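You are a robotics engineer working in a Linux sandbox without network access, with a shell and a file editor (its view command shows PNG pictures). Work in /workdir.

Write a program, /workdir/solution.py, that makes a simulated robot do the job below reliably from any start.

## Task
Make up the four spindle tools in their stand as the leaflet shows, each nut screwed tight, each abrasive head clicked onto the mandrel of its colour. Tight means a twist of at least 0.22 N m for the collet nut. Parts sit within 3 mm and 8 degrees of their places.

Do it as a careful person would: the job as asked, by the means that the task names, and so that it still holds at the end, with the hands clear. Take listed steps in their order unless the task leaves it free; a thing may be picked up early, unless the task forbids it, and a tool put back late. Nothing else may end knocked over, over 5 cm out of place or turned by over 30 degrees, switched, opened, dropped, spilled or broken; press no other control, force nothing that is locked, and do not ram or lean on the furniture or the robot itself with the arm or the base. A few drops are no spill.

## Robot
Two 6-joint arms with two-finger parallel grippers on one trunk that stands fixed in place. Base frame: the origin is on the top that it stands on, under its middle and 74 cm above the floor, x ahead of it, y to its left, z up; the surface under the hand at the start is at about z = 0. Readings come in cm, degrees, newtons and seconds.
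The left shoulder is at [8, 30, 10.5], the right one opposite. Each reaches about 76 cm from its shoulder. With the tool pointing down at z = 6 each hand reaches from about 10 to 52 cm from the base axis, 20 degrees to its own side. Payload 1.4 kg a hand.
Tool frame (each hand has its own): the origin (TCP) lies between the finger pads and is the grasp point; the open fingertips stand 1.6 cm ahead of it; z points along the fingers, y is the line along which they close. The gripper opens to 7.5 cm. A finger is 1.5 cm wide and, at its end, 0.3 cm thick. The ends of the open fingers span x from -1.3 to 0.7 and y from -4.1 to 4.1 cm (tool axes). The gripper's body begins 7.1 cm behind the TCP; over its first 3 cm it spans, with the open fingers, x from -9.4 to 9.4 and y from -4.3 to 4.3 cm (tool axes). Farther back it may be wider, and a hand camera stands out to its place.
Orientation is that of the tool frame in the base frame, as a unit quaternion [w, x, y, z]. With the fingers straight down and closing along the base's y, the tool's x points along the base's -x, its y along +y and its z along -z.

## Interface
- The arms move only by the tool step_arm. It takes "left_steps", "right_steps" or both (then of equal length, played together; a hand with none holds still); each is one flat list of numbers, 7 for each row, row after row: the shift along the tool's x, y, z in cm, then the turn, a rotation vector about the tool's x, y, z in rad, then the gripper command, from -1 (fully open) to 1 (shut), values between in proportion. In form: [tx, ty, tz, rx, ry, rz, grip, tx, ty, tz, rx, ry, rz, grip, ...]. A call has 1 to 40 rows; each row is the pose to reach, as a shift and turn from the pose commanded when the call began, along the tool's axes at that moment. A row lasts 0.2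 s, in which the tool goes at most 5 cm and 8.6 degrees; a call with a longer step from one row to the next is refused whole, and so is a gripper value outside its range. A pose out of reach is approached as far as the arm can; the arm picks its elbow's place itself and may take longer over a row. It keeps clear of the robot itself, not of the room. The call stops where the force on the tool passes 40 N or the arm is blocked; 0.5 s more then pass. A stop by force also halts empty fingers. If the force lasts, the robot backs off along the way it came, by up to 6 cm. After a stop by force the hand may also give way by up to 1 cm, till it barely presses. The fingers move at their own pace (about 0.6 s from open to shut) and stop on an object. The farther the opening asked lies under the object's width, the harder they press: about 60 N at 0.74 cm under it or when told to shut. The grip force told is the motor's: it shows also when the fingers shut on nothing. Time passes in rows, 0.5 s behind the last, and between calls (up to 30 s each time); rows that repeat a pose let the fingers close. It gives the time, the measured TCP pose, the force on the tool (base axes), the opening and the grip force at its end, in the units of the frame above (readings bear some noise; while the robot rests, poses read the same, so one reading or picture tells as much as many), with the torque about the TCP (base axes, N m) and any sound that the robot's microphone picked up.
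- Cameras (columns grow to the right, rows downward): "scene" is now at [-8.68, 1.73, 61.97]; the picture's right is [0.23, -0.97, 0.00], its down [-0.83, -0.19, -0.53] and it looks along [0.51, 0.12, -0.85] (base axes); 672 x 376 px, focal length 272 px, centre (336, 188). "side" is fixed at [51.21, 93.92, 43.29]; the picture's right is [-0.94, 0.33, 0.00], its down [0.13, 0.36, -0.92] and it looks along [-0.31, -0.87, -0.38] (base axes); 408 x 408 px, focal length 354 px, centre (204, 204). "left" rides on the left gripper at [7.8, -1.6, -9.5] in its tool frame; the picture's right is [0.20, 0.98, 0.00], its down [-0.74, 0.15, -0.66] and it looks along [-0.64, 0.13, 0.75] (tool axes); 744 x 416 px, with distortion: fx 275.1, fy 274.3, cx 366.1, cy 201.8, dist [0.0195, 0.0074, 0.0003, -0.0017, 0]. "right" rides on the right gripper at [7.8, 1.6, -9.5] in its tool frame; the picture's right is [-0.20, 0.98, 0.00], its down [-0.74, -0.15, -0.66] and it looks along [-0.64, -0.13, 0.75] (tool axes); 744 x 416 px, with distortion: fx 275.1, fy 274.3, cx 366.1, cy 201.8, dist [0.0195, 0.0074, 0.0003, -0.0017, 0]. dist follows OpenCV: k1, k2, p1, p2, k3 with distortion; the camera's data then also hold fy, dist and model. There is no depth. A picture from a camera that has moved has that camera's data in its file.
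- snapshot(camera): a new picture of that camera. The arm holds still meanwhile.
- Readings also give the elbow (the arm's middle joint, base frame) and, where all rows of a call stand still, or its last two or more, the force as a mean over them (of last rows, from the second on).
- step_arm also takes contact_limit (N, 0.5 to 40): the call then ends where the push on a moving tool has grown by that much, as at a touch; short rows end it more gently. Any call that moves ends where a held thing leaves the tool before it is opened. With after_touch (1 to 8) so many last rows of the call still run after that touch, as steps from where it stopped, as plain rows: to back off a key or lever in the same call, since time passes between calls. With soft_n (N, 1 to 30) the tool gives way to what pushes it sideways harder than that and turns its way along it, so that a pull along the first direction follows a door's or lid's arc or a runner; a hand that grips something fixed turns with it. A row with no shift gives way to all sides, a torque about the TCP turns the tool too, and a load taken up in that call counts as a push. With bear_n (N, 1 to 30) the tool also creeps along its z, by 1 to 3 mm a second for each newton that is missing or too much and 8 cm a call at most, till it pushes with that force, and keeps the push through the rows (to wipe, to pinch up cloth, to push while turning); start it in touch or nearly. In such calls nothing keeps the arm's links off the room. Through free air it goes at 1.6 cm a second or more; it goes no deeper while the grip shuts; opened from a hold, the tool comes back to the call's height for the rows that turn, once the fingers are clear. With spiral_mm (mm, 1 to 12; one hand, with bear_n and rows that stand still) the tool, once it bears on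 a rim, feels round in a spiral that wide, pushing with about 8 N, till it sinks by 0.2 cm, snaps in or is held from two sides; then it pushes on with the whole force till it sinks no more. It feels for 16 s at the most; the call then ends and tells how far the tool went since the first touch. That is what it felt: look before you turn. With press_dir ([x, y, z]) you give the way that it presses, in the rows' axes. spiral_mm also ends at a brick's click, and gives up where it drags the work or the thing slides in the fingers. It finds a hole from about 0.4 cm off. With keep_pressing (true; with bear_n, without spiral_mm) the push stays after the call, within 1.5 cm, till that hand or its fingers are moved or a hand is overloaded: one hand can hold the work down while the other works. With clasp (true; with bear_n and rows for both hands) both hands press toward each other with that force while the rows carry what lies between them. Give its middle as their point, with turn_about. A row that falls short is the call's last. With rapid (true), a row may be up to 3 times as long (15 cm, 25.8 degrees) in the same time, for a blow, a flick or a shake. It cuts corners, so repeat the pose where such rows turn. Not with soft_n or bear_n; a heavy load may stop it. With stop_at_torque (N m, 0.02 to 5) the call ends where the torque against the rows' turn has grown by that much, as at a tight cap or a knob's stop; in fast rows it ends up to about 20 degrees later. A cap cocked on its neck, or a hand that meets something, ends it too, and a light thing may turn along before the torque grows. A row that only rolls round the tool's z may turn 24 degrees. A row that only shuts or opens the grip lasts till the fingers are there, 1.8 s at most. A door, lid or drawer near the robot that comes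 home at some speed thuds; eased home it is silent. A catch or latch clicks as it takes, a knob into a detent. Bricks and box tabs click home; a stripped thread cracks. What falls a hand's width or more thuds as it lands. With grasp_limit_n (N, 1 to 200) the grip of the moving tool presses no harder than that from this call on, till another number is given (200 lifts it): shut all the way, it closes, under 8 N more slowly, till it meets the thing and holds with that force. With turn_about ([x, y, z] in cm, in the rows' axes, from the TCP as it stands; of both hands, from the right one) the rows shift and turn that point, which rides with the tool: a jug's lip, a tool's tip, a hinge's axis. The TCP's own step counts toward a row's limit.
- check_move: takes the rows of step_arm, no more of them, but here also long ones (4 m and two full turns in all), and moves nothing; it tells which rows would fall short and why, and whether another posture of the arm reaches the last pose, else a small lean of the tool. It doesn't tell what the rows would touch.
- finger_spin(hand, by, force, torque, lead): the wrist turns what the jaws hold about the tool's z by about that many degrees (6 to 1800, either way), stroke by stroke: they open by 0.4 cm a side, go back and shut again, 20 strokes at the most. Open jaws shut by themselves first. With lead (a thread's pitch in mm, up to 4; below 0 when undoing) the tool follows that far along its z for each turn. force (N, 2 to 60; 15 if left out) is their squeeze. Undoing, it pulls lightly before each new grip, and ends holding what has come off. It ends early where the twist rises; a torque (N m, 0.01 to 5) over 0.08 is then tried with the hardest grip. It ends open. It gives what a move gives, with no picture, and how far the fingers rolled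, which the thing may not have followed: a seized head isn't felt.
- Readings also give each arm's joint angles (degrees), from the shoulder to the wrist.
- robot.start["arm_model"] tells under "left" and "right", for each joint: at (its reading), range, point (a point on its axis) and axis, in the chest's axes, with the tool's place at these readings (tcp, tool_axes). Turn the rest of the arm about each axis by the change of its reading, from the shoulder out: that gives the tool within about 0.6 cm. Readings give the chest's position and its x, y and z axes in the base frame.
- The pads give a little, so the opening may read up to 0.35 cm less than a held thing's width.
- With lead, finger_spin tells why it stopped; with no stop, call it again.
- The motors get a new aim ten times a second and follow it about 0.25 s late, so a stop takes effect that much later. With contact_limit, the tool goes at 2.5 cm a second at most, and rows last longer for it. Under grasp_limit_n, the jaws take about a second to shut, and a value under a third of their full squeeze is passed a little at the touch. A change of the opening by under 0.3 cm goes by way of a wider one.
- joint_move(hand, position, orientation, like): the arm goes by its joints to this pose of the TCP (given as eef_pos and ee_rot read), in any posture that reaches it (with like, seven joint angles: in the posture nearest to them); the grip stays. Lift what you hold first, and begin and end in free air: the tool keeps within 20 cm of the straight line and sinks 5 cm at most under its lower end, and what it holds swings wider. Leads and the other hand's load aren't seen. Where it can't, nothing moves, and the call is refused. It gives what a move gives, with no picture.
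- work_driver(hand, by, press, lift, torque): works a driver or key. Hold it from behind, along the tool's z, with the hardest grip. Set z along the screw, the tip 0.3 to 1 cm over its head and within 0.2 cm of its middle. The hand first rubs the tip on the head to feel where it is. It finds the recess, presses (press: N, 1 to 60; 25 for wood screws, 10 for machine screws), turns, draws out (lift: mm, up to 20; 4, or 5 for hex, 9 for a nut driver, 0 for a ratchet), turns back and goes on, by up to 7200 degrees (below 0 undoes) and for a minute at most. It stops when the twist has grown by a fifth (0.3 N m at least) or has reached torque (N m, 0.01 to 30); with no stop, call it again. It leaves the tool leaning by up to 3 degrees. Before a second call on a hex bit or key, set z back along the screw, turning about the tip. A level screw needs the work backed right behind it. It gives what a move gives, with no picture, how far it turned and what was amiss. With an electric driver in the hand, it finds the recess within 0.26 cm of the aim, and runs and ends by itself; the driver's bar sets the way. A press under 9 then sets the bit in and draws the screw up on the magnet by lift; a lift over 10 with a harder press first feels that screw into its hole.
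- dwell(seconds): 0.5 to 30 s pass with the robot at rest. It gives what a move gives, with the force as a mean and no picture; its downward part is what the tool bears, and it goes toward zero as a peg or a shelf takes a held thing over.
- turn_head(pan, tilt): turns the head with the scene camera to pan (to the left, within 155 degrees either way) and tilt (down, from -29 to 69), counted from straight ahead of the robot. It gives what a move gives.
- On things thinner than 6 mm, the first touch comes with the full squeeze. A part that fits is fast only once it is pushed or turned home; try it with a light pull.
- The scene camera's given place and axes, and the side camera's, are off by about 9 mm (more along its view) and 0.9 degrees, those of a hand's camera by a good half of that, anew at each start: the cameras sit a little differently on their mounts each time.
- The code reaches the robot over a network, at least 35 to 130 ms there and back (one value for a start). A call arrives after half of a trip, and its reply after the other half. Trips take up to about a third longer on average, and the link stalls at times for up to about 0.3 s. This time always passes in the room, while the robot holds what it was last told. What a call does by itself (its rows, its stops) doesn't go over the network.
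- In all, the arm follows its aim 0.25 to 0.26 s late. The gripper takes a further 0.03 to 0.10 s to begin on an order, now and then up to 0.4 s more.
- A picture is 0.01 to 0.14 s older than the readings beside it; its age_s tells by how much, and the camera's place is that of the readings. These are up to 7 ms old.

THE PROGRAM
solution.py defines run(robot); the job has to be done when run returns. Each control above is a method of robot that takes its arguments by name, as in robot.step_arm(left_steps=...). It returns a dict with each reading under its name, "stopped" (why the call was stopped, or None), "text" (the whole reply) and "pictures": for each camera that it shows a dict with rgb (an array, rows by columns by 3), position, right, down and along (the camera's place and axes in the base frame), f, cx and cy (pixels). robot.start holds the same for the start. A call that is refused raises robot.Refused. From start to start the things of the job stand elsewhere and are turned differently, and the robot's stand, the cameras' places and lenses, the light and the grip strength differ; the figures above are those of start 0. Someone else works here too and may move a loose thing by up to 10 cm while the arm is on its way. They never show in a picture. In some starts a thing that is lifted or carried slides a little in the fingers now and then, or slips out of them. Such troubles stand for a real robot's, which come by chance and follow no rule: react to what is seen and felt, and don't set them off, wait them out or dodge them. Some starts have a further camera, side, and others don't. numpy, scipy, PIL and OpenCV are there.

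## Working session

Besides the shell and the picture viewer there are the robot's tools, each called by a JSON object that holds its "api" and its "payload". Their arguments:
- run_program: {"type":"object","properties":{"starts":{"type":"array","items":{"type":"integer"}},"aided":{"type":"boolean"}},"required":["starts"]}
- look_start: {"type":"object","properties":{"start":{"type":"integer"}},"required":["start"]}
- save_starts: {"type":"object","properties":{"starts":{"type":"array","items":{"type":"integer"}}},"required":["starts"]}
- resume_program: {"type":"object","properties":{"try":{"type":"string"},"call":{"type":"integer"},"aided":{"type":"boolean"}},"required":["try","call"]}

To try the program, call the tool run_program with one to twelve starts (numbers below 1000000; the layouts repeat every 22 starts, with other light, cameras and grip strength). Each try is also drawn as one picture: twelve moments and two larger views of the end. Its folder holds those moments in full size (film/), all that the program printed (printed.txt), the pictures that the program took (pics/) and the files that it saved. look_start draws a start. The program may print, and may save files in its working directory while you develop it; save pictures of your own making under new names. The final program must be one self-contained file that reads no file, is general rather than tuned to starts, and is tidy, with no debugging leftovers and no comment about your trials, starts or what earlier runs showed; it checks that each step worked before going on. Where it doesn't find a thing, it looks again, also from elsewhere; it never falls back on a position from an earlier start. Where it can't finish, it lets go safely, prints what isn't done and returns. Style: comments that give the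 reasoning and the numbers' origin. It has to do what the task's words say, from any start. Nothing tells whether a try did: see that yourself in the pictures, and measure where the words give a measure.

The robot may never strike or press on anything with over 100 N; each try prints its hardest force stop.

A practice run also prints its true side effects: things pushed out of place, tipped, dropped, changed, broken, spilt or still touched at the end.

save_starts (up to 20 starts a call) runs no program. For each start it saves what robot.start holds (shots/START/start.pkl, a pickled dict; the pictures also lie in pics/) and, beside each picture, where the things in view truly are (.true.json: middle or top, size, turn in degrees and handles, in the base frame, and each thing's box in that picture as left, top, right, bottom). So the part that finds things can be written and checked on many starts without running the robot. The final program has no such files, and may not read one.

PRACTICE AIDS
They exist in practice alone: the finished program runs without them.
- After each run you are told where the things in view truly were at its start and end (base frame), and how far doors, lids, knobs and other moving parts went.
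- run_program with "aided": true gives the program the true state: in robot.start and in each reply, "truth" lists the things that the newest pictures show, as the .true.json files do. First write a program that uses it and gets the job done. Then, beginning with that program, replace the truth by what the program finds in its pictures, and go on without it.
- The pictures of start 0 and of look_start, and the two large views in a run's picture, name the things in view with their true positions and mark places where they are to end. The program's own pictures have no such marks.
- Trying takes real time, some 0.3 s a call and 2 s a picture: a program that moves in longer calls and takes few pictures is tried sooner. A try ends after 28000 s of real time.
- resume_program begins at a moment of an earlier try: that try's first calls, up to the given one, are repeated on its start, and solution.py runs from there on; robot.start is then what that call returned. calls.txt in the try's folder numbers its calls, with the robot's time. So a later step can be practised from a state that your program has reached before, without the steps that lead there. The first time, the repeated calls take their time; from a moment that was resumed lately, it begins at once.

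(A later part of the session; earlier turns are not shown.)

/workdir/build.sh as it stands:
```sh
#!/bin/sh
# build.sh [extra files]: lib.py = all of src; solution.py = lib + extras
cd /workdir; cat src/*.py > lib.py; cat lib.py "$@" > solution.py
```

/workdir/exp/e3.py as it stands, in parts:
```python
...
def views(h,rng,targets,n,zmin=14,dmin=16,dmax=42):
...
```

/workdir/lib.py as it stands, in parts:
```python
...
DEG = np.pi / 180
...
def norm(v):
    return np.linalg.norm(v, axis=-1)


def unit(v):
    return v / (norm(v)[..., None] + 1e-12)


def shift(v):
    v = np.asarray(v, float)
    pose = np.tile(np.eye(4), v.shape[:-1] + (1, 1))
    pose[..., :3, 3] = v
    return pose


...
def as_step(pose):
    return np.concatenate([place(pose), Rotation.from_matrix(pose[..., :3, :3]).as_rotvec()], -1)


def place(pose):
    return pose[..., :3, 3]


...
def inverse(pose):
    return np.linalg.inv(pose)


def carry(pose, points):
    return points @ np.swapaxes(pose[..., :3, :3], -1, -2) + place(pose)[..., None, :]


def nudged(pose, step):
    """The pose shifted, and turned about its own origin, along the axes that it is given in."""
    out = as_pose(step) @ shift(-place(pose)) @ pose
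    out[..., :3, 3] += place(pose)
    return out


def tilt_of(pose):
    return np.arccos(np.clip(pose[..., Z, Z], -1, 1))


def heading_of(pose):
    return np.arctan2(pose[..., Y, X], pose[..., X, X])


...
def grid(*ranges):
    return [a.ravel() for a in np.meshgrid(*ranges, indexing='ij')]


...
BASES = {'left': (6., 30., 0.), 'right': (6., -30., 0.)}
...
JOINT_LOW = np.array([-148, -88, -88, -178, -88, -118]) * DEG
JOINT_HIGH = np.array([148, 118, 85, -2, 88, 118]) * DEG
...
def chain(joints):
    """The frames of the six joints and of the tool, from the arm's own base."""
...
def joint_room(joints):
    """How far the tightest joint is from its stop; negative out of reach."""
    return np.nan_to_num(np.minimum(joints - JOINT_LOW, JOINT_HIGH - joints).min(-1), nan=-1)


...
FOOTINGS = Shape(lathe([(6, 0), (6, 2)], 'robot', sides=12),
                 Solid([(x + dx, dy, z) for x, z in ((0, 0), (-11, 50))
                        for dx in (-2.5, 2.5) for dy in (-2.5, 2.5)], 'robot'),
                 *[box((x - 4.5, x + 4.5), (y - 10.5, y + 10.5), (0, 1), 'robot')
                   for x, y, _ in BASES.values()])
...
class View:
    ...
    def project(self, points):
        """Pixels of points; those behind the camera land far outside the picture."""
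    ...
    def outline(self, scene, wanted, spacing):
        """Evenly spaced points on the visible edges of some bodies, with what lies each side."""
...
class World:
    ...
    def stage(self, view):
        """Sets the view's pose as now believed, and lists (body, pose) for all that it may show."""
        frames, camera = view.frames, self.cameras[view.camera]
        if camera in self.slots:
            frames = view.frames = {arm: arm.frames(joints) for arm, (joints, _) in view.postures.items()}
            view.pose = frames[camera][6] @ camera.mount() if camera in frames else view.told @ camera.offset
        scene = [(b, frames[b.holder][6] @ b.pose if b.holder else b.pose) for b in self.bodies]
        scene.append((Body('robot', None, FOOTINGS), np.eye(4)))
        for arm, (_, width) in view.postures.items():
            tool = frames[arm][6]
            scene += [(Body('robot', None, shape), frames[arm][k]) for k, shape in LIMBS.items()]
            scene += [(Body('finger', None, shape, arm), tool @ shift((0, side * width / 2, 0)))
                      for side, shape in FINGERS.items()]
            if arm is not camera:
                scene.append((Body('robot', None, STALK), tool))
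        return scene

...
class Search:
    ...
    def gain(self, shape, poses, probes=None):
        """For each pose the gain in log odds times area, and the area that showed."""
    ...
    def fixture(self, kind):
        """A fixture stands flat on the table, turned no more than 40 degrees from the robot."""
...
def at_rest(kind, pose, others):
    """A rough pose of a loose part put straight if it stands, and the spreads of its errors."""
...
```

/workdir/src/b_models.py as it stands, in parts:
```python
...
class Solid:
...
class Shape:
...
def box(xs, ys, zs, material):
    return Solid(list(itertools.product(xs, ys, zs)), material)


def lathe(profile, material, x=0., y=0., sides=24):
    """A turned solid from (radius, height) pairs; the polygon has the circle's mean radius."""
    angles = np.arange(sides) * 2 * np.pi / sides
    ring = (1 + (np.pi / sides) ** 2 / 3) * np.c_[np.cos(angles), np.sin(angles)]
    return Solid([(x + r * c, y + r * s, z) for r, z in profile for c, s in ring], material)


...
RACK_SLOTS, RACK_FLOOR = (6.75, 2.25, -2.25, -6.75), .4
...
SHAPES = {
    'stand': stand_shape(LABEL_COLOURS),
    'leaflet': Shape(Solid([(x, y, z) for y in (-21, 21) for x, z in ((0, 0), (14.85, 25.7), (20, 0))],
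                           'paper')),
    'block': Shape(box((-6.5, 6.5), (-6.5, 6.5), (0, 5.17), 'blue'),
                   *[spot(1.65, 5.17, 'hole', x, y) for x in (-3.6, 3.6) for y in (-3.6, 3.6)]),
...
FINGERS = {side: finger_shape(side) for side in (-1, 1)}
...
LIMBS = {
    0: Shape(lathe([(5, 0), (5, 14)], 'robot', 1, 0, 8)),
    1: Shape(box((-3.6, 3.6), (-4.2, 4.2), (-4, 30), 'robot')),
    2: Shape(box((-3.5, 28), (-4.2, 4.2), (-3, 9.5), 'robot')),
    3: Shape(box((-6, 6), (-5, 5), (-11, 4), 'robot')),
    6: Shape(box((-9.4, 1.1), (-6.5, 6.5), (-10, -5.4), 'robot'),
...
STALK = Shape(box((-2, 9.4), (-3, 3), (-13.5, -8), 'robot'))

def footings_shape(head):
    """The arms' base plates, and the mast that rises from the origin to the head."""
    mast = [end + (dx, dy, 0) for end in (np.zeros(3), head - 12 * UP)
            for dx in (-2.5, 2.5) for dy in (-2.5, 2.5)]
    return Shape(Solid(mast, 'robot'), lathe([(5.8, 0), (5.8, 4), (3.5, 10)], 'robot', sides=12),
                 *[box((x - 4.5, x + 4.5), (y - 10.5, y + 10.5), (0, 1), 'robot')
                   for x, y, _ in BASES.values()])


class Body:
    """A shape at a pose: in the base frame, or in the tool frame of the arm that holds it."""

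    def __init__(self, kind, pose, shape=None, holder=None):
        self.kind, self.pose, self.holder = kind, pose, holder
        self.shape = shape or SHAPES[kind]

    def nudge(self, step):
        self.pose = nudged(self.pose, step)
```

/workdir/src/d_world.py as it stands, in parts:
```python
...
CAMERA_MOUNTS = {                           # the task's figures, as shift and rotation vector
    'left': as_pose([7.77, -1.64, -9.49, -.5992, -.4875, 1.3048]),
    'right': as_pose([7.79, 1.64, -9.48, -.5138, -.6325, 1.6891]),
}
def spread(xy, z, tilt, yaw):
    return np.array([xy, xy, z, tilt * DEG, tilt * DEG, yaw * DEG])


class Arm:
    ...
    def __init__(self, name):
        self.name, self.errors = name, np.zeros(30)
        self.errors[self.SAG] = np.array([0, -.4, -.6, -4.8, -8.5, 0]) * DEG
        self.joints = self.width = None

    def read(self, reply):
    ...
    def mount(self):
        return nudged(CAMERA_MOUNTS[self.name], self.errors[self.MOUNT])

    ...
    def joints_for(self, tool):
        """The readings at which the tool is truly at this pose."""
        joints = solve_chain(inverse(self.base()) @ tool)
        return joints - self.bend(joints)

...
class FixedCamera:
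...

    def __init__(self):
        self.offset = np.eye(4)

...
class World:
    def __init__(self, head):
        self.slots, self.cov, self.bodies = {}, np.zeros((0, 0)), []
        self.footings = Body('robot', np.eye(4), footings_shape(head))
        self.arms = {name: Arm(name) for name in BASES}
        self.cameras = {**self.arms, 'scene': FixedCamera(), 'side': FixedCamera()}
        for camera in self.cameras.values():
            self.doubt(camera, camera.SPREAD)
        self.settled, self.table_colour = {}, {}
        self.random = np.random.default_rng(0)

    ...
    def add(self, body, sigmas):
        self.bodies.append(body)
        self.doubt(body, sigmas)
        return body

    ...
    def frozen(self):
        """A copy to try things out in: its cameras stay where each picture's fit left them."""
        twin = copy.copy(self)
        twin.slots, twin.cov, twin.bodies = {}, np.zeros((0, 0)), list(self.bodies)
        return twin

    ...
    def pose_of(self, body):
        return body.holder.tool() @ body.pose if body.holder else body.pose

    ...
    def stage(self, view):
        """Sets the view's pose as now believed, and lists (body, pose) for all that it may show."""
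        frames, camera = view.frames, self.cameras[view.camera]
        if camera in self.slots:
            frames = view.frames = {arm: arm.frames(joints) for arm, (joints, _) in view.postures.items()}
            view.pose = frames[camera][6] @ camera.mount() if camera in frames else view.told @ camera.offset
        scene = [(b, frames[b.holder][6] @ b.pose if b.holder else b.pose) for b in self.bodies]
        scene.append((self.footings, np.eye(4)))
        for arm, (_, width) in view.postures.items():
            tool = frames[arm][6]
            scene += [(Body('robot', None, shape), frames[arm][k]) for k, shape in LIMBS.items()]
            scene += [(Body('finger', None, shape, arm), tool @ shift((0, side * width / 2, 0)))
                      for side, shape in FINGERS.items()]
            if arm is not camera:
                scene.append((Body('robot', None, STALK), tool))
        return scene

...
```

```bash
cd /workdir && python - <<'E'
s=open('src/d_world.py').read()
s=s.replace("def __init__(self, head):","def __init__(self):").replace("        self.footings = Body('robot', np.eye(4), footings_shape(head))\n","").replace("scene.append((self.footings, np.eye(4)))","scene.append((Body('robot', None, FOOTINGS), np.eye(4)))")
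s=s.replace("        self.joints = self.width = None\n","        self.joints, self.width, self.load = None, None, None\n")
open('src/d_world.py','w').write(s)
s=open('src/b_models.py').read()
i=s.index("\n\ndef footings_shape"); j=s.index("class Body")
s=s[:i]+'''FOOTINGS = Shape(Solid([(x + dx, dy, z) for x, z in ((0, 0), (-12, 50))       # the head's mast
                        for dx in (-2.5, 2.5) for dy in (-2.3, 2.3)], 'robot'),
                 lathe([(5.8, 0), (5.8, 4), (3.5, 10)], 'robot', sides=12),
                 *[box((x - 4.2, x + 4.2), (y - 10.2, y + 10.2), (0, .6), 'robot')
                   for x, y, _ in BASES.values()])


'''+s[j:]
open('src/b_models.py','w').write(s)
E
cat > src/f_planning.py <<'E'
# ---------------------------------------------------------------------------------------------
# Planning. The arm is a set of balls; a ball's distance from a convex solid is taken as its
# largest distance from any face's plane, which is never too optimistic.
# ---------------------------------------------------------------------------------------------

FULL_OPENING = 7.5
PAD = np.array([-.15, 0, .4])               # the middle of the pads' flat part, in the tool frame
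FAR = 3.                                    # gaps wider than this are all the same
HIGH = np.array([-15, 5, -45, 0]) * DEG     # shoulder to wrist: the hand drawn in, 30 cm up


def hand_balls(arm, width):
    """Rows of x, y, z and radius in the tool frame; away from the tips they are padded."""
    balls = []
    for z, back, count, inner, thick in ((1.5, -.6, 3, 0, .32), (.8, -1.3, 4, 0, .42),
                                         (0, -2, 4, 0, .56), (-1, -2.9, 4, 0, .85),
                                         (-2, -3.8, 4, .1, 1.25), (-3.3, -5, 4, .2, 1.8),
                                         (-5, -6.8, 4, .4, 2.5)):
        balls += [(x, side * (width + inner + thick) / 2, z, (thick - inner) / 2) for side in (-1, 1)
                  for x in np.linspace(back + thick / 3, .56 - thick / 3, count)]
    balls += [(x, y, -8.3, 2.1) for x in (-7.6, -4.3, -1) for y in (-2.6, 0, 2.6)]
    lens = place(CAMERA_MOUNTS[arm.name])
    balls += [(*(lens + (.5, 0, -.6)), 2.2), (4.5, lens[Y] * .7, -11.5, 1.5), (1.5, lens[Y] / 2, -12.5, 1.5)]
    return np.array(balls + [(-4.4, 0, -12.5, 3.8), (-4.4, 0, -17, 4.5)])


LIMB_BALLS = {1: np.array([(0, 0, z, 4.2) for z in (3, 9, 15, 21, 26.4)]),
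              2: np.array([(x, 0, 6 * min(x / 6, 1), 4.5) for x in (6, 12, 18, 24.5)]),
              3: np.array([(0, 0, -4, 6.)])}


def load_balls(shape, in_hand):
    """Points on a held part's rims."""
    points = shape.points[::2]
    return np.c_[carry(in_hand, points), np.zeros(len(points))]


def gaps(centres, radii, obstacles, floor=0.):
    """The smallest gap, for each row of balls, to the floor and the obstacles."""
    flat, radius = centres.reshape(-1, 3), np.resize(radii, centres.size // 3)
    x, y, z = np.ascontiguousarray(flat.T)
    gap = np.minimum(z - radius - floor, FAR)
    for shape, pose in obstacles:
        corners = carry(pose, shape.points)
        low, high = corners.min(0) - FAR, corners.max(0) + FAR
        near = np.flatnonzero((y + radius > low[Y]) & (y - radius < high[Y]))
        near = near[(z[near] - radius[near] < high[Z]) & (x[near] + radius[near] > low[X]) &
                    (x[near] - radius[near] < high[X])]
        if len(near):
            local = (flat[near] - place(pose)) @ pose[:3, :3]
            apart = np.min([(local @ s.planes[:, :3].T + s.planes[:, 3]).max(1) for s in shape.solids], 0)
            gap[near] = np.minimum(gap[near], apart - radius[near])
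    return gap.reshape(centres.shape[:-1]).min(-1)


class Planner:
    def __init__(self, world):
        self.world, self.clutter = world, []
        # Until the parts are found, all is taken to be as tall as a chuck on a strip.
        self.floor = 11.

    def obstacles(self, arm, without=()):
        bodies = [b for b in self.world.bodies + self.clutter if b not in without and b.holder is not arm]
        found = [(b.shape, self.world.pose_of(b)) for b in bodies] + [(FOOTINGS, np.eye(4))]
        other = next(a for a in self.world.arms.values() if a is not arm)
        frames = other.frames(other.joints)
        found += [(shape, frames[k]) for k, shape in LIMBS.items()] + [(STALK, frames[6])]
        return found + [(shape, frames[6] @ shift((0, side * other.width / 2, 0)))
                        for side, shape in FINGERS.items()]

    def clearance(self, arm, joints, width, load=None, without=()):
        """The gap round the arm at each row of joints; load is a held part's balls."""
        frames, hand = arm.frames(joints), hand_balls(arm, width)
        hand = hand if load is None else np.vstack([hand, load])
        balls = {6: hand, 2: LIMB_BALLS[2], 3: LIMB_BALLS[3]}
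        centres = np.concatenate([carry(frames[:, k], b[:, :3]) for k, b in balls.items()], 1)
        radii = np.concatenate([b[:, 3] for b in balls.values()])
        gap = gaps(centres, radii, self.obstacles(arm, without), self.floor)
        own = np.concatenate([carry(frames[:, 1], LIMB_BALLS[1][:, :3]),
                              carry(frames[:, 0], np.array([(0, 0, 3.), (1, 0, 8)]))], 1)
        apart = norm(centres[:, :len(hand), None] - own[:, None]) - hand[:, 3, None] - 4.8
        return np.minimum(gap, apart.min((1, 2)))

    def path(self, arm, goal, width, without=()):
        """Corners of a free path in joint space: straight if it can be, else by way of height."""
        load = load_balls(arm.load.shape, arm.load.pose) if arm.load else None
        start = arm.joints
        ends = self.clearance(arm, np.array([start, goal]), width, load, without)

        def free(corners):
            legs = [np.linspace(a, b, int(abs(b - a).max() / (2 * DEG)) + 2)
                    for a, b in zip(corners, corners[1:])]
            joints = np.vstack(legs)
            tips = place(arm.tool(joints))
            # Near its ends a path cannot be asked for more room than the ends have.
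            need = np.minimum(np.min([.8 * gap - .05 + .2 * norm(tips - tip)
                                      for gap, tip in zip(ends, tips[[0, -1]])], 0), 2.5)
            return (self.clearance(arm, joints, width, load, without) > need).all()

        def raised(joints, part):
            return np.r_[joints[0], joints[1:5] + part * (HIGH - joints[1:5]), joints[5]]

        def above(joints):
            """A hand's height straight up, leaning outward as far as the wrist then needs."""
            tool = arm.tool(joints)
            leans = np.array([nudged(tool, (0, 0, 7, *(a * DEG * np.array([np.sin(joints[0]), -np.cos(joints[0]), 0]))))
                              for a in range(0, 41, 5)])
            found = arm.joints_for(leans)
            return list(found[joint_room(found) > 3 * DEG][:1])

        ways = [[]] + [[raised((start + goal) / 2, part)] for part in (.3, .6)]
        outs, ins = ([[], above(end)] + [[raised(end, part)] for part in (.3, .6, 1)] +
                     [above(end) + [raised(end, 1)]] for end in (start, goal))
        ways += [out + into[::-1] for out in outs for into in ins]
        ways.sort(key=lambda way: abs(np.diff([start, *way, goal], axis=0)).max(1).sum() + .2 * len(way))
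        for _ in range(40):
            wander = self.world.random.normal(size=(2, 6)) * (.2, .15, .15, .3, .3, .5)
            way = np.array([raised(start, .5), raised(goal, .5)]) + wander
            ways.append(list(np.clip(way, JOINT_LOW + .1, JOINT_HIGH - .1)))
        return next((way + [goal] for way in ways if free([start, *way, goal])), None)

    def viewpoint(self, arm, points, weights, near):
        """Corners of a path to where the hand's camera sees the most weight of these points.
        Seeing one from closer than near is worth no more. Also gives what each was worth."""
        low, high = np.array([-120, -40, -50, -70, -50, -112]), np.array([120, 70, 50, -5, 50, 112])
        joints = self.world.random.uniform(low, high, (12000, 6)) * DEG
        cameras = arm.tool(joints) @ arm.mount()
        keep = (cameras[:, Z, Z] < -.45) & (place(cameras)[:, Z] > self.floor + 9)
        joints, cameras = joints[keep], cameras[keep]
        local = carry(inverse(cameras), points)
        across, down = (local[..., k] / np.maximum(local[..., Z], .1) for k in (X, Y))
        # The picture spans 1.3 by 0.72 each way; the fingers fill a wedge from its middle down.
        shown = (abs(across) < 1.2) & (abs(down) < .66) & (down < np.maximum(-.2, abs(across) - .7))
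        sight = place(cameras)[:, None] - points
        worth = shown * np.minimum(1, near / norm(sight)) * np.clip(unit(sight)[..., Z] * 2 - .4, 0, 1)
        score = worth @ weights * (1 - .06 * abs(joints - arm.joints).max(1))
        best = np.argsort(-score)[:400]
        best = best[self.clearance(arm, joints[best], FULL_OPENING) >= FAR - .5]
        for k in best[:5]:
            way = self.path(arm, joints[k], max(arm.width, 2))
            if way and score[k] > 0:
                return way, worth[k]
        return None, 0 * weights


E
cat > src/g_motion.py <<'E'
# ---------------------------------------------------------------------------------------------
# Driving the robot. Every move is given from the measured pose, so that whatever the soft
# joints left over from the move before is made up for.
# ---------------------------------------------------------------------------------------------

class Trouble(Exception):
    """A step did not work as it should."""


class Driver:
    def __init__(self, robot):
        self.robot, self.world = robot, World()
        self.planner, self.arms = Planner(self.world), list(self.world.arms.values())
        self.opening = {arm: FULL_OPENING for arm in self.arms}
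        self.views = []
        self.read(robot.start)

    def read(self, reply):
        self.reply = reply
        for arm in self.arms:
            arm.read(reply)
        return reply

    def rows(self, arm, joints, **options):
        """Plays rows of joint readings, 0.2 s each, and returns why they stopped, if they did."""
        tools = chain(np.asarray(joints))[:, 6]
        origin, grip = chain(arm.joints)[6], 1 - 2 * self.opening[arm] / FULL_OPENING
        for first in range(0, len(tools), 40):
            steps = as_step(inverse(origin) @ tools[first:first + 40])
            options[arm.name + '_steps'] = np.c_[steps, np.full(len(steps), grip)].ravel().tolist()
            if self.read(self.robot.step_arm(**options))['stopped']:
                break
            origin = tools[first:first + 40][-1]
        return self.reply['stopped']

    def follow(self, arm, corners):
        """Runs along a planned path, easing into each corner, since the arm lags by 0.25 s."""
        rows, start = [], arm.joints
        for end in corners:
            for count in itertools.count(2):
                t = np.linspace(0, 1, count + 1)[:, None]
                joints = start + (end - start) * (t - .13 * np.sin(2 * np.pi * t))
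                tools = chain(joints)[:, 6]
                steps = as_step(inverse(tools[:-1]) @ tools[1:])
                if norm(steps[:, :3]).max() < 4.5 and norm(steps[:, 3:]).max() < 8.3 * DEG:
                    break
            rows, start = rows + list(joints[1:]), end
        if self.rows(arm, rows):
            raise Trouble(f'the {arm.name} arm was stopped on its way: {self.reply["stopped"]}')

    def travel(self, arm, joints, without=()):
        way = self.planner.path(arm, joints, max(arm.width, self.opening[arm]), without)
        if not way:
            raise Trouble(f'no free path for the {arm.name} arm')
        self.follow(arm, way)

    def slide(self, arm, tool, step=1.2, rest=0, **options):
        """Moves the tool straight to a true pose, by so many cm a row."""
        start = arm.tool()
        change = np.r_[place(tool) - place(start), as_step(tool @ inverse(start))[3:]]
        count = int(max(norm(change[:3]) / step, norm(change[3:]) / (6 * DEG))) + 1
        joints = arm.joints_for(np.array([nudged(start, change * min(k / count, 1))
                                          for k in range(1, count + rest + 1)]))
        if joint_room(joints).min() < 0:
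            raise Trouble(f'the {arm.name} arm cannot reach')
        return self.rows(arm, joints, **options)

    def grip(self, arm, opening, **options):
        self.opening[arm] = min(opening, FULL_OPENING)
        self.rows(arm, [arm.joints] * 2, **options)
        return arm.width

    def park(self, arm):
        """Draws the arm in and swings it outward, where it is out of the way and out of view."""
        joints = np.r_[np.sign(BASES[arm.name][Y]) * 60 * DEG, HIGH, 0]
        if abs(arm.joints - joints).max() > 3 * DEG:
            self.travel(arm, joints)

    def picture(self, camera):
        view = self.world.view(camera, self.robot.snapshot(camera=camera)['pictures'][camera])
        self.views.append(view)
        return view

    def look(self, camera, **options):
        return self.world.fit(self.picture(camera), **options)

    def head_picture(self, point):
        pan = np.arctan2(point[Y], point[X] + 16) / DEG         # the head turns 16 cm behind the origin
        self.read(self.robot.turn_head(pan=float(pan), tilt=56.))
        return self.picture('scene')


E
cat > src/h_survey.py <<'E'
# ---------------------------------------------------------------------------------------------
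# Getting to know the bench.
# ---------------------------------------------------------------------------------------------

SHANKS = {'white': 'router bit', 'red': 'red mandrel', 'azure': 'blue mandrel', 'yellow': 'yellow mandrel'}
HEADS = {'red': 'flap wheel', 'azure': 'felt bob', 'yellow': 'disc pad'}
# Large things first: what they explain in the pictures is then not taken for something small.
LOOSE = ('chuck',) * 4 + ('flap wheel', 'disc pad') + ('nut',) * 4 + ('collet',) * 4 + ('felt bob',)


class Surveyor(Driver):
    def bench(self, spacing):
        """Points on the table within the arms' reach. It is 130 cm long, the stand in its middle."""
        x, y = grid(np.arange(-5, 63, spacing), place(self.stand.pose)[Y] + np.arange(-63, 63, spacing))
        reach = np.min([np.hypot(x - bx, y - by) for bx, by, _ in BASES.values()], 0)
        return np.c_[x, y, 0 * x][(5 < reach) & (reach < 64)]

    def add_fixture(self, search, kind, sigmas):
        found = search.fixture(kind)
        if not found or found.merit < 1.5:
            return None
        body = self.world.add(Body(kind, found.pose), sigmas)
        search.add(body)
        return body

    def rise(self):
        """Lifts both hands straight up, before anything is known of what stands round them."""
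        for arm in self.arms:
            self.slide(arm, nudged(arm.tool(), (-2, 0, 20 - place(arm.tool())[Z], 0, -25 * DEG, 0)), 2.5)
            self.park(arm)

    def calibrate(self):
        """Finds the stand with the head's camera; each hand's camera then learns its arm on it."""
        search = Search(self.world, [self.head_picture((30, y)) for y in (-18, 18)])
        self.stand = self.add_fixture(search, 'stand', spread(2, 0, 0, 3))
        if not self.stand:
            raise Trouble('the stand was not found')
        self.add_fixture(search, 'block', spread(2, 0, 0, 3))
        for view in self.views:
            self.world.fit(view)
        # The leaflet stands 23 cm behind the stand; until it is found it may be anywhere along there.
        self.planner.clutter = [Body('leaflet', self.stand.pose @ shift((21, y, 0))) for y in (-40, 0, 40)]
        marks = np.vstack([carry(b.pose, b.shape.points[:8]) for b in self.world.bodies])
        cells = self.bench(4.)
        need = np.full(len(cells), 2.2)
        for arm in self.arms:
            learnt, mine = 0, np.sign(cells[:, Y]) == np.sign(BASES[arm.name][Y])
            for _ in range(12):
                if learnt < 2:
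                    way, _ = self.planner.viewpoint(arm, marks, np.ones(len(marks)), 35)
                else:
                    weights = np.r_[np.clip(need, 0, None) * (.3 + mine), np.full(len(marks), 1.)]
                    way, worth = self.planner.viewpoint(arm, np.vstack([cells, marks]), weights, 28)
                    if worth @ weights < 35 and learnt > 5:
                        break
                    need -= worth[:len(cells)]
                if way:
                    self.follow(arm, way)
                    learnt += bool(self.look(arm.name, fingers=learnt < 2))
                if learnt == 2 and not any(v.postures[arm][0] is arm.joints for v in self.views[:-1]):
                    # The arm is over the middle now, so the head sees where it was parked.
                    self.world.fit(self.head_picture((20, 1.5 * BASES[arm.name][Y])))
            if learnt < 3:
                raise Trouble(f'the {arm.name} camera could not be matched to the stand')
            self.park(arm)
        if 'side' in self.robot.start['pictures']:
            self.look('side')

    def refit(self):
        """Old pictures again, with all that has been learnt since."""
        for view in self.views:
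            self.world.fit(view)
        return Search(self.world, [view for view in self.views if view.fitted])

    def survey(self):
        self.rise()
        self.calibrate()
        search = self.refit()
        for kind in ('block', 'leaflet', 'rack', 'long strip', 'short strip'):
            if not self.all(kind):
                self.add_fixture(search, kind, spread(.5, 0, 0, 2))
        if self.all('leaflet'):
            self.planner.clutter = []
        search = self.refit()
        for rack in self.all('rack'):
            slots = rack.pose @ shift([(0, y, RACK_FLOOR) for y in RACK_SLOTS])
            gains = np.array([search.gain(SHAPES[kind], slots)[0] for kind in SHANKS.values()])
            order = max(itertools.permutations(range(4)), key=lambda order: gains[range(4), order].sum())
            for kind, k in zip(SHANKS.values(), order):
                search.add(self.world.add(Body(kind, slots[k]), spread(.08, .05, 1, 0)))
        x, y, _ = self.bench(.8).T
        for kind in dict.fromkeys(LOOSE):
            self.take_stock(search, kind, LOOSE.count(kind), x, y)
        self.planner.floor = 0.

    def all(self, kind):
        return [body for body in self.world.bodies if body.kind == kind]

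    def take_stock(self, search, kind, count, x, y, tumbled=False):
        """Adds up to so many parts of a kind to the world, and returns them."""
        added = []
        for found in search.parts(kind, count, x, y, tumbled):
            middle = carry(found.body.pose, found.body.shape.ball[0][None])[0]
            apart = all(norm(middle - carry(b.pose, b.shape.ball[0][None])[0]) > 2.2 for b in added)
            if apart and len(added) < count and found.share > .35:
                pose, sigmas = at_rest(kind, found.body.pose, self.world.bodies)
                added.append(self.world.add(Body(kind, pose), sigmas))
                search.add(added[-1])
        return added


E
cat > src/z_run.py <<'E'
def run(robot):
    Job(robot).work()
E
cat > dev.py <<'E'
# ---- development harness (not part of the final program)
import pickle,time,traceback,os,sys
np.set_printoptions(precision=2,suppress=True,linewidth=170)
def pstr(T): return f"({T[0,3]:.2f},{T[1,3]:.2f},{T[2,3]:.2f}) t{tilt_of(T)/DEG:.1f} y{heading_of(T)/DEG:.1f}"
_LOG=open('log.txt','w')
def log(*a): print(*a,file=_LOG,flush=True)
def extra(r): return [l for l in r['text'].split('\n') if not l.startswith(('left_','right_','chest','head pan','t:')) and 'joints allow' not in l]
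class Spy:
    Refused=None
    def __init__(s,robot): s.r=robot; s.start=robot.start; s.Refused=robot.Refused; s.n=0; s.t=0; s.calls=[]
    def __getattr__(s,name):
        def f(**k):
            r=getattr(s.r,name)(**k); s.n+=1; s.t=r.get('t',s.t)
            s.calls.append((name,{a:b for a,b in k.items()},{a:b for a,b in r.items() if a!='pictures'}))
            if name not in('snapshot','turn_head') and (r['stopped'] or extra(r)): log(f'  [{s.n}] {name}',{a:b for a,b in k.items() if 'steps' not in a},r['stopped'],extra(r))
            return r
        return f
def draw(w,v,s=1.,gamma=.75):
    scene=w.frozen().stage(v); I=cv2.resize((255*(v.rgb[...,::-1]/255.)**gamma).astype(np.uint8),None,fx=s,fy=s,interpolation=cv2.INTER_CUBIC)
    o=v.outline(scene,[k for k,(b,_) in enumerate(scene) if b.kind!='robot'],5/s)
    if o is not None:
        for k in np.unique(o.index):
            for u in v.project(carry(scene[k][1],o.local[o.index==k])): cv2.circle(I,tuple(int(a) for a in ((u+.5)*s-.5)*16),10,(0,255,0),-1,cv2.LINE_AA,4)
    return I
_fit=World.fit; _pic=Driver.picture; _parts=Search.parts; JOB=None
def fit(s,view,bodies=None,fingers=False):
    real=s.cameras[view.camera] in s.slots; T0=view.pose.copy(); r=_fit(s,view,bodies,fingers)
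    if real and not getattr(view,'logged',0):
        view.logged=1; d=as_step(inverse(T0)@view.pose)
        log(f"  [{getattr(view,'n',0)}] {view.camera} {'' if view.fitted else 'UNFIT'} {norm(d[:3]):.2f}/{norm(d[3:])/DEG:.2f}",' '.join(f"{b.kind[:3]}{'H' if b.holder else ''}{n}:{x:.2f}" for b,(n,x) in r.items() if n>25))
        cv2.imwrite(f"o{getattr(view,'n',0):04d}_{view.camera}.jpg",draw(s,view,1.5),[1,85])
    return r
def pic(s,camera): v=_pic(s,camera); v.n=s.robot.n; return v
def parts(s,kind,*a,**k):
    t=time.process_time(); F=_parts(s,kind,*a,**k)
    log('  search',kind,f'{time.process_time()-t:.0f}s',' | '.join(f"({f.body.pose[0,3]:.0f},{f.body.pose[1,3]:.0f},{f.body.pose[2,3]:.1f}) t{tilt_of(f.body.pose)/DEG:.0f} g{f.gain:.0f} m{f.merit:.1f} s{f.share:.2f}" for f in F[:7])); return F
World.fit=fit; Driver.picture=pic; Search.parts=parts
class _P(pickle.Pickler):
    def persistent_id(s,o):
        if isinstance(o,Spy): return 'robot'
        if isinstance(o,Shape): return next((k for k,x in SHAPES.items() if x is o),None)
        if isinstance(o,type) and globals().get(o.__name__) is o: return 'class '+o.__name__
def checkpoint(job,name,views=False):
    V=job.views; job.views=V if views else []
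    _P(open(f'{name}_{job.robot.n}.ck','wb')).dump(job); job.views=V; log(f'CHECKPOINT {name} call {job.robot.n} t={job.robot.t:.0f} cpu={time.process_time():.0f}')
def restore(f,robot):
    class U(pickle.Unpickler):
        def persistent_load(s,k): return robot if k=='robot' else globals()[k[6:]] if k.startswith('class ') else SHAPES[k]
    return U(open(f,'rb')).load()
def run(robot):
    spy=Spy(robot)
    try: main(spy)
    except Exception: print(traceback.format_exc()[-900:]); log(traceback.format_exc())
    pickle.dump(spy.calls,open('calls.pkl','wb')); print(f'calls {spy.n} t={spy.t:.0f} cpu={time.process_time():.0f}')
E
cat > exp/s1.py <<'E'
def main(robot):
    j=Surveyor(robot)
    try: j.survey()
    finally:
        for b in j.world.bodies: log(b.kind,pstr(b.pose))
        checkpoint(j,'survey',True); print(len(j.world.bodies),len(j.views),os.path.exists('/workdir/lib.py'),os.cpu_count(),os.getcwd())
E
./build.sh dev.py exp/s1.py; python -c "import lib"
```

```text
(no output)
```

{"api": "run_program", "payload": {"starts": [6,14]}}

```text
start 6: the program ran to its end; ended at 188 s after 70 calls; force stops 0; side effects: none; picture: runs/008_start6/film.png
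truly, at the start (base frame, cm): collet chuck middle [24.8, 17.9, 4.8], turned 79.0 degrees; spring collet middle [39.3, 43.8, 1.7], turned -127.0 degrees; router bit middle [32.5, -29.3, 4.9], turned -90.0 degrees; collet chuck middle [49.5, 23.5, 4.8], turned -158.0 degrees; spring collet middle [48.7, 34.1, 1.7], turned -151.0 degrees; red mandrel middle [32.5, -20.3, 4.6], turned -90.0 degrees; collet chuck middle [41.7, 17.8, 4.8], turned 25.0 degrees; spring collet middle [26.7, 8.6, 1.7], turned 175.0 degrees; blue mandrel middle [32.5, -33.8, 4.6], turned -90.0 degrees; collet chuck middle [12.2, 12.2, 4.8], turned 150.0 degrees; spring collet middle [45.9, 41.8, 1.7], turned -64.0 degrees; yellow mandrel middle [32.5, -24.8, 4.6], turned -90.0 degrees; collet nut middle [17.6, -12.7, 1.2], turned -30.0 degrees; collet nut middle [26.3, 0.9, 1.2], turned -58.0 degrees; flap wheel middle [45.3, -6.9, 1.9], turned -8.0 degrees; collet nut middle [23.5, -24.8, 1.2], turned 34.0 degrees
truly, at the end (base frame, cm): collet chuck middle [24.8, 17.9, 4.8], turned 79.0 degrees; spring collet middle [39.3, 43.8, 1.7], turned -127.0 degrees; router bit middle [32.5, -29.3, 4.9], turned -90.0 degrees; collet chuck middle [49.5, 23.5, 4.8], turned -158.0 degrees; spring collet middle [48.7, 34.1, 1.7], turned -151.0 degrees; red mandrel middle [32.5, -20.3, 4.6], turned -90.0 degrees; collet chuck middle [41.7, 17.8, 4.8], turned 25.0 degrees; spring collet middle [26.7, 8.6, 1.7], turned 175.0 degrees; blue mandrel middle [32.5, -33.8, 4.6], turned -90.0 degrees; collet chuck middle [12.2, 12.2, 4.8], turned 150.0 degrees; spring collet middle [45.9, 41.8, 1.7], turned -64.0 degrees; yellow mandrel middle [32.5, -24.8, 4.6], turned -90.0 degrees; collet nut middle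 [17.6, -12.7, 1.2], turned -30.0 degrees; collet nut middle [26.3, 0.9, 1.2], turned -58.0 degrees; flap wheel middle [45.3, -6.9, 1.9], turned -8.0 degrees; collet nut middle [23.5, -24.8, 1.2], turned 34.0 degrees
24 29 True 2 /workdir/runs/008_start6
calls 70 t=187 cpu=37

start 14: the program ran to its end; ended at 170 s after 69 calls; force stops 0; side effects: none; picture: runs/008_start14/film.png
truly, at the start (base frame, cm): collet chuck middle [33.4, 2.8, 4.8], turned -93.0 degrees; spring collet middle [7.2, 7.9, 1.7], turned -167.0 degrees; router bit middle [27.5, -34.3, 4.9], turned -90.0 degrees; collet chuck middle [44.7, 4.1, 4.8], turned 124.0 degrees; spring collet middle [21.4, 37.6, 1.7], turned -66.0 degrees; red mandrel middle [27.5, -25.3, 4.6], turned -90.0 degrees; collet chuck middle [15.4, 40.8, 4.8], turned 81.0 degrees; spring collet middle [-1.4, 19.8, 1.7], turned 94.0 degrees; blue mandrel middle [27.5, -38.8, 4.6], turned -90.0 degrees; collet chuck middle [33.8, 37.4, 4.8], turned 88.0 degrees; spring collet middle [5.7, 13.0, 1.7], turned -46.0 degrees; yellow mandrel middle [27.5, -29.8, 4.6], turned -90.0 degrees; collet nut middle [14.0, -24.2, 1.2], turned 88.0 degrees; collet nut middle [43.3, -16.7, 1.2], turned 69.0 degrees; flap wheel middle [33.7, -24.7, 2.7], turned -25.0 degrees; collet nut middle [30.8, -50.1, 1.2], turned -72.0 degrees
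truly, at the end (base frame, cm): collet chuck middle [33.4, 2.8, 4.8], turned -93.0 degrees; spring collet middle [7.2, 7.9, 1.7], turned -167.0 degrees; router bit middle [27.5, -34.3, 4.9], turned -90.0 degrees; collet chuck middle [44.7, 4.1, 4.8], turned 124.0 degrees; spring collet middle [21.4, 37.6, 1.7], turned -66.0 degrees; red mandrel middle [27.5, -25.3, 4.6], turned -90.0 degrees; collet chuck middle [15.4, 40.8, 4.8], turned 81.0 degrees; spring collet middle [-1.4, 19.8, 1.7], turned 94.0 degrees; blue mandrel middle [27.5, -38.8, 4.6], turned -90.0 degrees; spring collet middle [5.7, 13.0, 1.7], turned -46.0 degrees; yellow mandrel middle [27.5, -29.8, 4.6], turned -90.0 degrees; collet nut middle [14.0, -24.2, 1.2], turned 88.0 degrees; collet nut middle [43.3, -16.7, 1.2], turned 69.0 degrees; flap wheel middle [33.7, -24.7, 2.7], turned -25.0 degrees; collet nut middle [30.8, -50.1, 1.2], turned -72.0 degrees; felt bob middle [40.7, -36.8, 2.5], turned -71.0 degrees
24 29 True 2 /workdir/runs/008_start14
calls 69 t=170 cpu=39
```

```bash
cd /workdir; cut -c1-330 runs/008_start14/log.txt; grep search runs/008_start6/log.txt | cut -c1-250; tail -26 runs/008_start6/log.txt | head -10
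```

```text
  [6] scene  0.30/0.48 sta717:0.94 blo147:0.99
  [8] scene  1.38/0.52 sta718:0.89 blo140:0.98
  [11] left  3.61/6.87 sta1240:0.76 blo334:0.97 finH127:0.68 finH119:0.97
  [13] left  1.67/3.07 sta920:0.76 blo276:1.00 finH129:0.95 finH118:0.66
  [15] scene  0.16/0.34 sta713:0.91 blo138:0.99
  [17] left  0.14/0.63 sta490:0.76 blo345:0.93
  [19] left  0.06/0.24 sta562:0.86 blo335:1.00
  [22] left  0.07/0.16 sta110:0.88 blo376:0.99
  [24] left  0.17/0.47 sta677:0.68 blo142:0.86
  [27] left  0.05/0.27 
  [29] left  0.03/0.08 blo158:0.94
  [31] left  0.10/0.23 sta395:0.80 blo311:0.98
  [34] left  0.04/0.26 sta821:0.80 blo106:0.91
  [36] left  0.01/0.03 
  [38] left  0.08/0.32 sta1156:0.65
  [42] right UNFIT 0.00/0.00 
  [44] right UNFIT 0.00/0.00 
  [46] right UNFIT 0.00/0.00 
  [48] right  3.44/7.43 sta178:0.42 blo253:0.96 finH125:0.53 finH142:0.71
  [50] right  0.47/1.86 sta1226:0.79 blo187:0.95 finH116:0.98 finH136:0.66
  [52] scene  0.05/0.04 sta447:0.88 blo98:0.99
  [54] right  0.04/0.27 
  [56] right  0.00/0.02 
  [58] right  0.30/0.08 sta641:0.87 blo52:1.00
  [61] right  0.05/0.13 
  [63] right  0.12/0.33 sta492:0.87
  [65] right  0.01/0.05 
  [67] right  0.10/0.41 sta410:0.94
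  [69] side  0.41/0.83 sta341:0.84
  search chuck 4s (34,3,0.0) t0 g830 m3.4 s0.82 | (34,38,-0.0) t0 g811 m2.9 s0.79 | (45,5,0.0) t0 g513 m2.4 s0.70 | (15,41,-0.0) t0 g501 m2.6 s0.59 | (32,5,0.3) t16 g671 m2.7 s0.54 | (30,-2,0.8) t51 g407 m2.1 s0.24 | (33,34,0.6) t35 g573 m1.9 s0.22
  search flap wheel 2s (34,-24,0.7) t0 g501 m3.3 s0.95 | (34,-24,0.6) t7 g418 m3.0 s0.79 | (36,-25,1.0) t36 g407 m2.8 s0.30
  search disc pad 2s (22,6,-0.0) t0 g898 m3.6 s0.94 | (23,6,0.1) t14 g731 m3.0 s0.87 | (24,6,0.6) t35 g818 m3.4 s0.61 | (23,7,0.5) t32 g813 m3.4 s0.57
  search nut 2s (32,-50,-0.0) t0 g281 m3.2 s0.94 | (14,-24,0.0) t0 g295 m2.8 s0.97 | (15,-47,-0.0) t0 g208 m2.9 s0.96 | (44,-16,0.0) t0 g432 m3.0 s0.52 | (15,-47,2.0) t86 g135 m1.9 s0.47 | (32,-50,2.0) t75 g235 m2.6 s0.38 | (44,-16,1.9) t89 g302 m2.2 s0.37
  search collet 2s (21,38,-0.0) t0 g195 m2.9 s0.91 | (6,13,-0.0) t0 g159 m2.6 s0.93 | (7,8,-0.0) t0 g187 m2.7 s0.91 | (-1,20,-0.0) t0 g129 m2.7 s0.88 | (21,36,1.0) t62 g190 m2.6 s0.42 | (-3,21,1.9) t104 g109 m2.0 s0.37 | (7,12,0.9) t72 g118 m1.6 s0.30
  search felt bob 1s 
stand (28.22,-2.06,-0.00) t0.0 y0.5
block (30.98,25.51,0.00) t0.0 y0.6
leaflet (50.70,-11.16,0.00) t0.0 y1.5
rack (27.98,-31.59,0.00) t0.0 y0.5
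long strip (36.03,-32.33,0.00) t0.0 y0.8
short strip (18.95,26.90,0.00) t0.0 y0.6
router bit (28.00,-33.84,0.40) t0.0 y0.5
red mandrel (27.92,-24.84,0.40) t0.0 y0.5
blue mandrel (28.04,-38.34,0.40) t0.0 y0.5
yellow mandrel (27.96,-29.34,0.40) t0.0 y0.5
chuck (33.56,3.29,0.00) t0.0 y-9.0
chuck (33.70,37.98,0.00) t0.0 y12.6
chuck (44.90,4.69,0.00) t0.0 y18.3
chuck (15.16,41.16,0.00) t0.0 y107.8
flap wheel (34.14,-24.22,0.78) t0.0 y-88.8
disc pad (22.26,6.10,0.00) t0.0 y77.3
nut (31.52,-49.74,0.00) t0.0 y-122.1
nut (14.41,-23.84,0.00) t0.0 y-172.2
nut (15.43,-46.56,0.00) t0.0 y-6.9
nut (43.83,-15.89,0.00) t0.0 y-67.8
collet (21.28,38.02,0.00) t0.0 y76.8
collet (5.76,13.23,0.00) t0.0 y16.6
collet (7.37,8.13,0.00) t0.0 y47.5
collet (-1.40,19.92,0.00) t0.0 y-21.4
CHECKPOINT survey call 69 t=170 cpu=39
  search chuck 4s (25,18,0.0) t0 g791 m2.9 s0.87 | (12,12,0.0) t0 g478 m2.7 s0.87 | (49,23,-0.0) t0 g647 m2.9 s0.75 | (42,18,-0.0) t0 g704 m2.7 s0.75 | (25,18,0.0) t0 g748 m2.7 s0.73 | (47,22,0.5) t25 g587 m2.2 s0.32 | (38,17,0.6) t38 g390 m1.3 s0.29
  search flap wheel 2s (45,-7,-0.0) t0 g626 m3.4 s0.92 | (43,-7,3.6) t118 g480 m2.6 s0.42 | (47,-7,0.7) t48 g560 m3.1 s0.36
  search disc pad 1s (46,-19,-0.0) t0 g573 m3.4 s0.83 | (45,-19,0.3) t13 g454 m3.0 s0.59 | (48,-19,0.7) t55 g517 m2.8 s0.36
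  search nut 2s (24,-25,0.0) t0 g381 m2.9 s0.99 | (26,-44,-0.0) t0 g276 m3.1 s0.98 | (26,1,-0.0) t0 g397 m2.9 s0.95 | (18,-13,0.0) t0 g330 m2.7 s0.95 | (23,-25,2.2) t105 g234 m2.3 s0.45 | (25,-44,2.6) t119 g197 m2.5 s0.40 | (27,1,2.1) t89 g278 m2.3 s
  search collet 2s (46,42,-0.0) t0 g205 m3.1 s0.90 | (27,8,0.0) t0 g237 m3.0 s0.88 | (49,34,-0.0) t0 g233 m3.1 s0.86 | (39,44,0.0) t0 g195 m2.8 s0.84 | (45,41,0.8) t68 g196 m2.7 s0.43 | (27,10,2.1) t109 g213 m2.4 s0.44 | (47,33,0.8) t62 g226 m2.8 s0.
  search felt bob 1s 
  search felt bob 1s 
stand (33.02,2.33,-0.00) t0.0 y-0.1
block (36.07,29.83,0.00) t0.0 y-0.1
leaflet (53.94,-7.19,0.00) t0.0 y-3.2
rack (32.45,-27.21,0.00) t0.0 y-0.2
long strip (40.47,-28.04,0.00) t0.0 y-0.2
short strip (24.05,31.37,0.00) t0.0 y-0.2
router bit (32.44,-29.46,0.40) t0.0 y-0.2
red mandrel (32.47,-20.46,0.40) t0.0 y-0.2
blue mandrel (32.43,-33.96,0.40) t0.0 y-0.2
```

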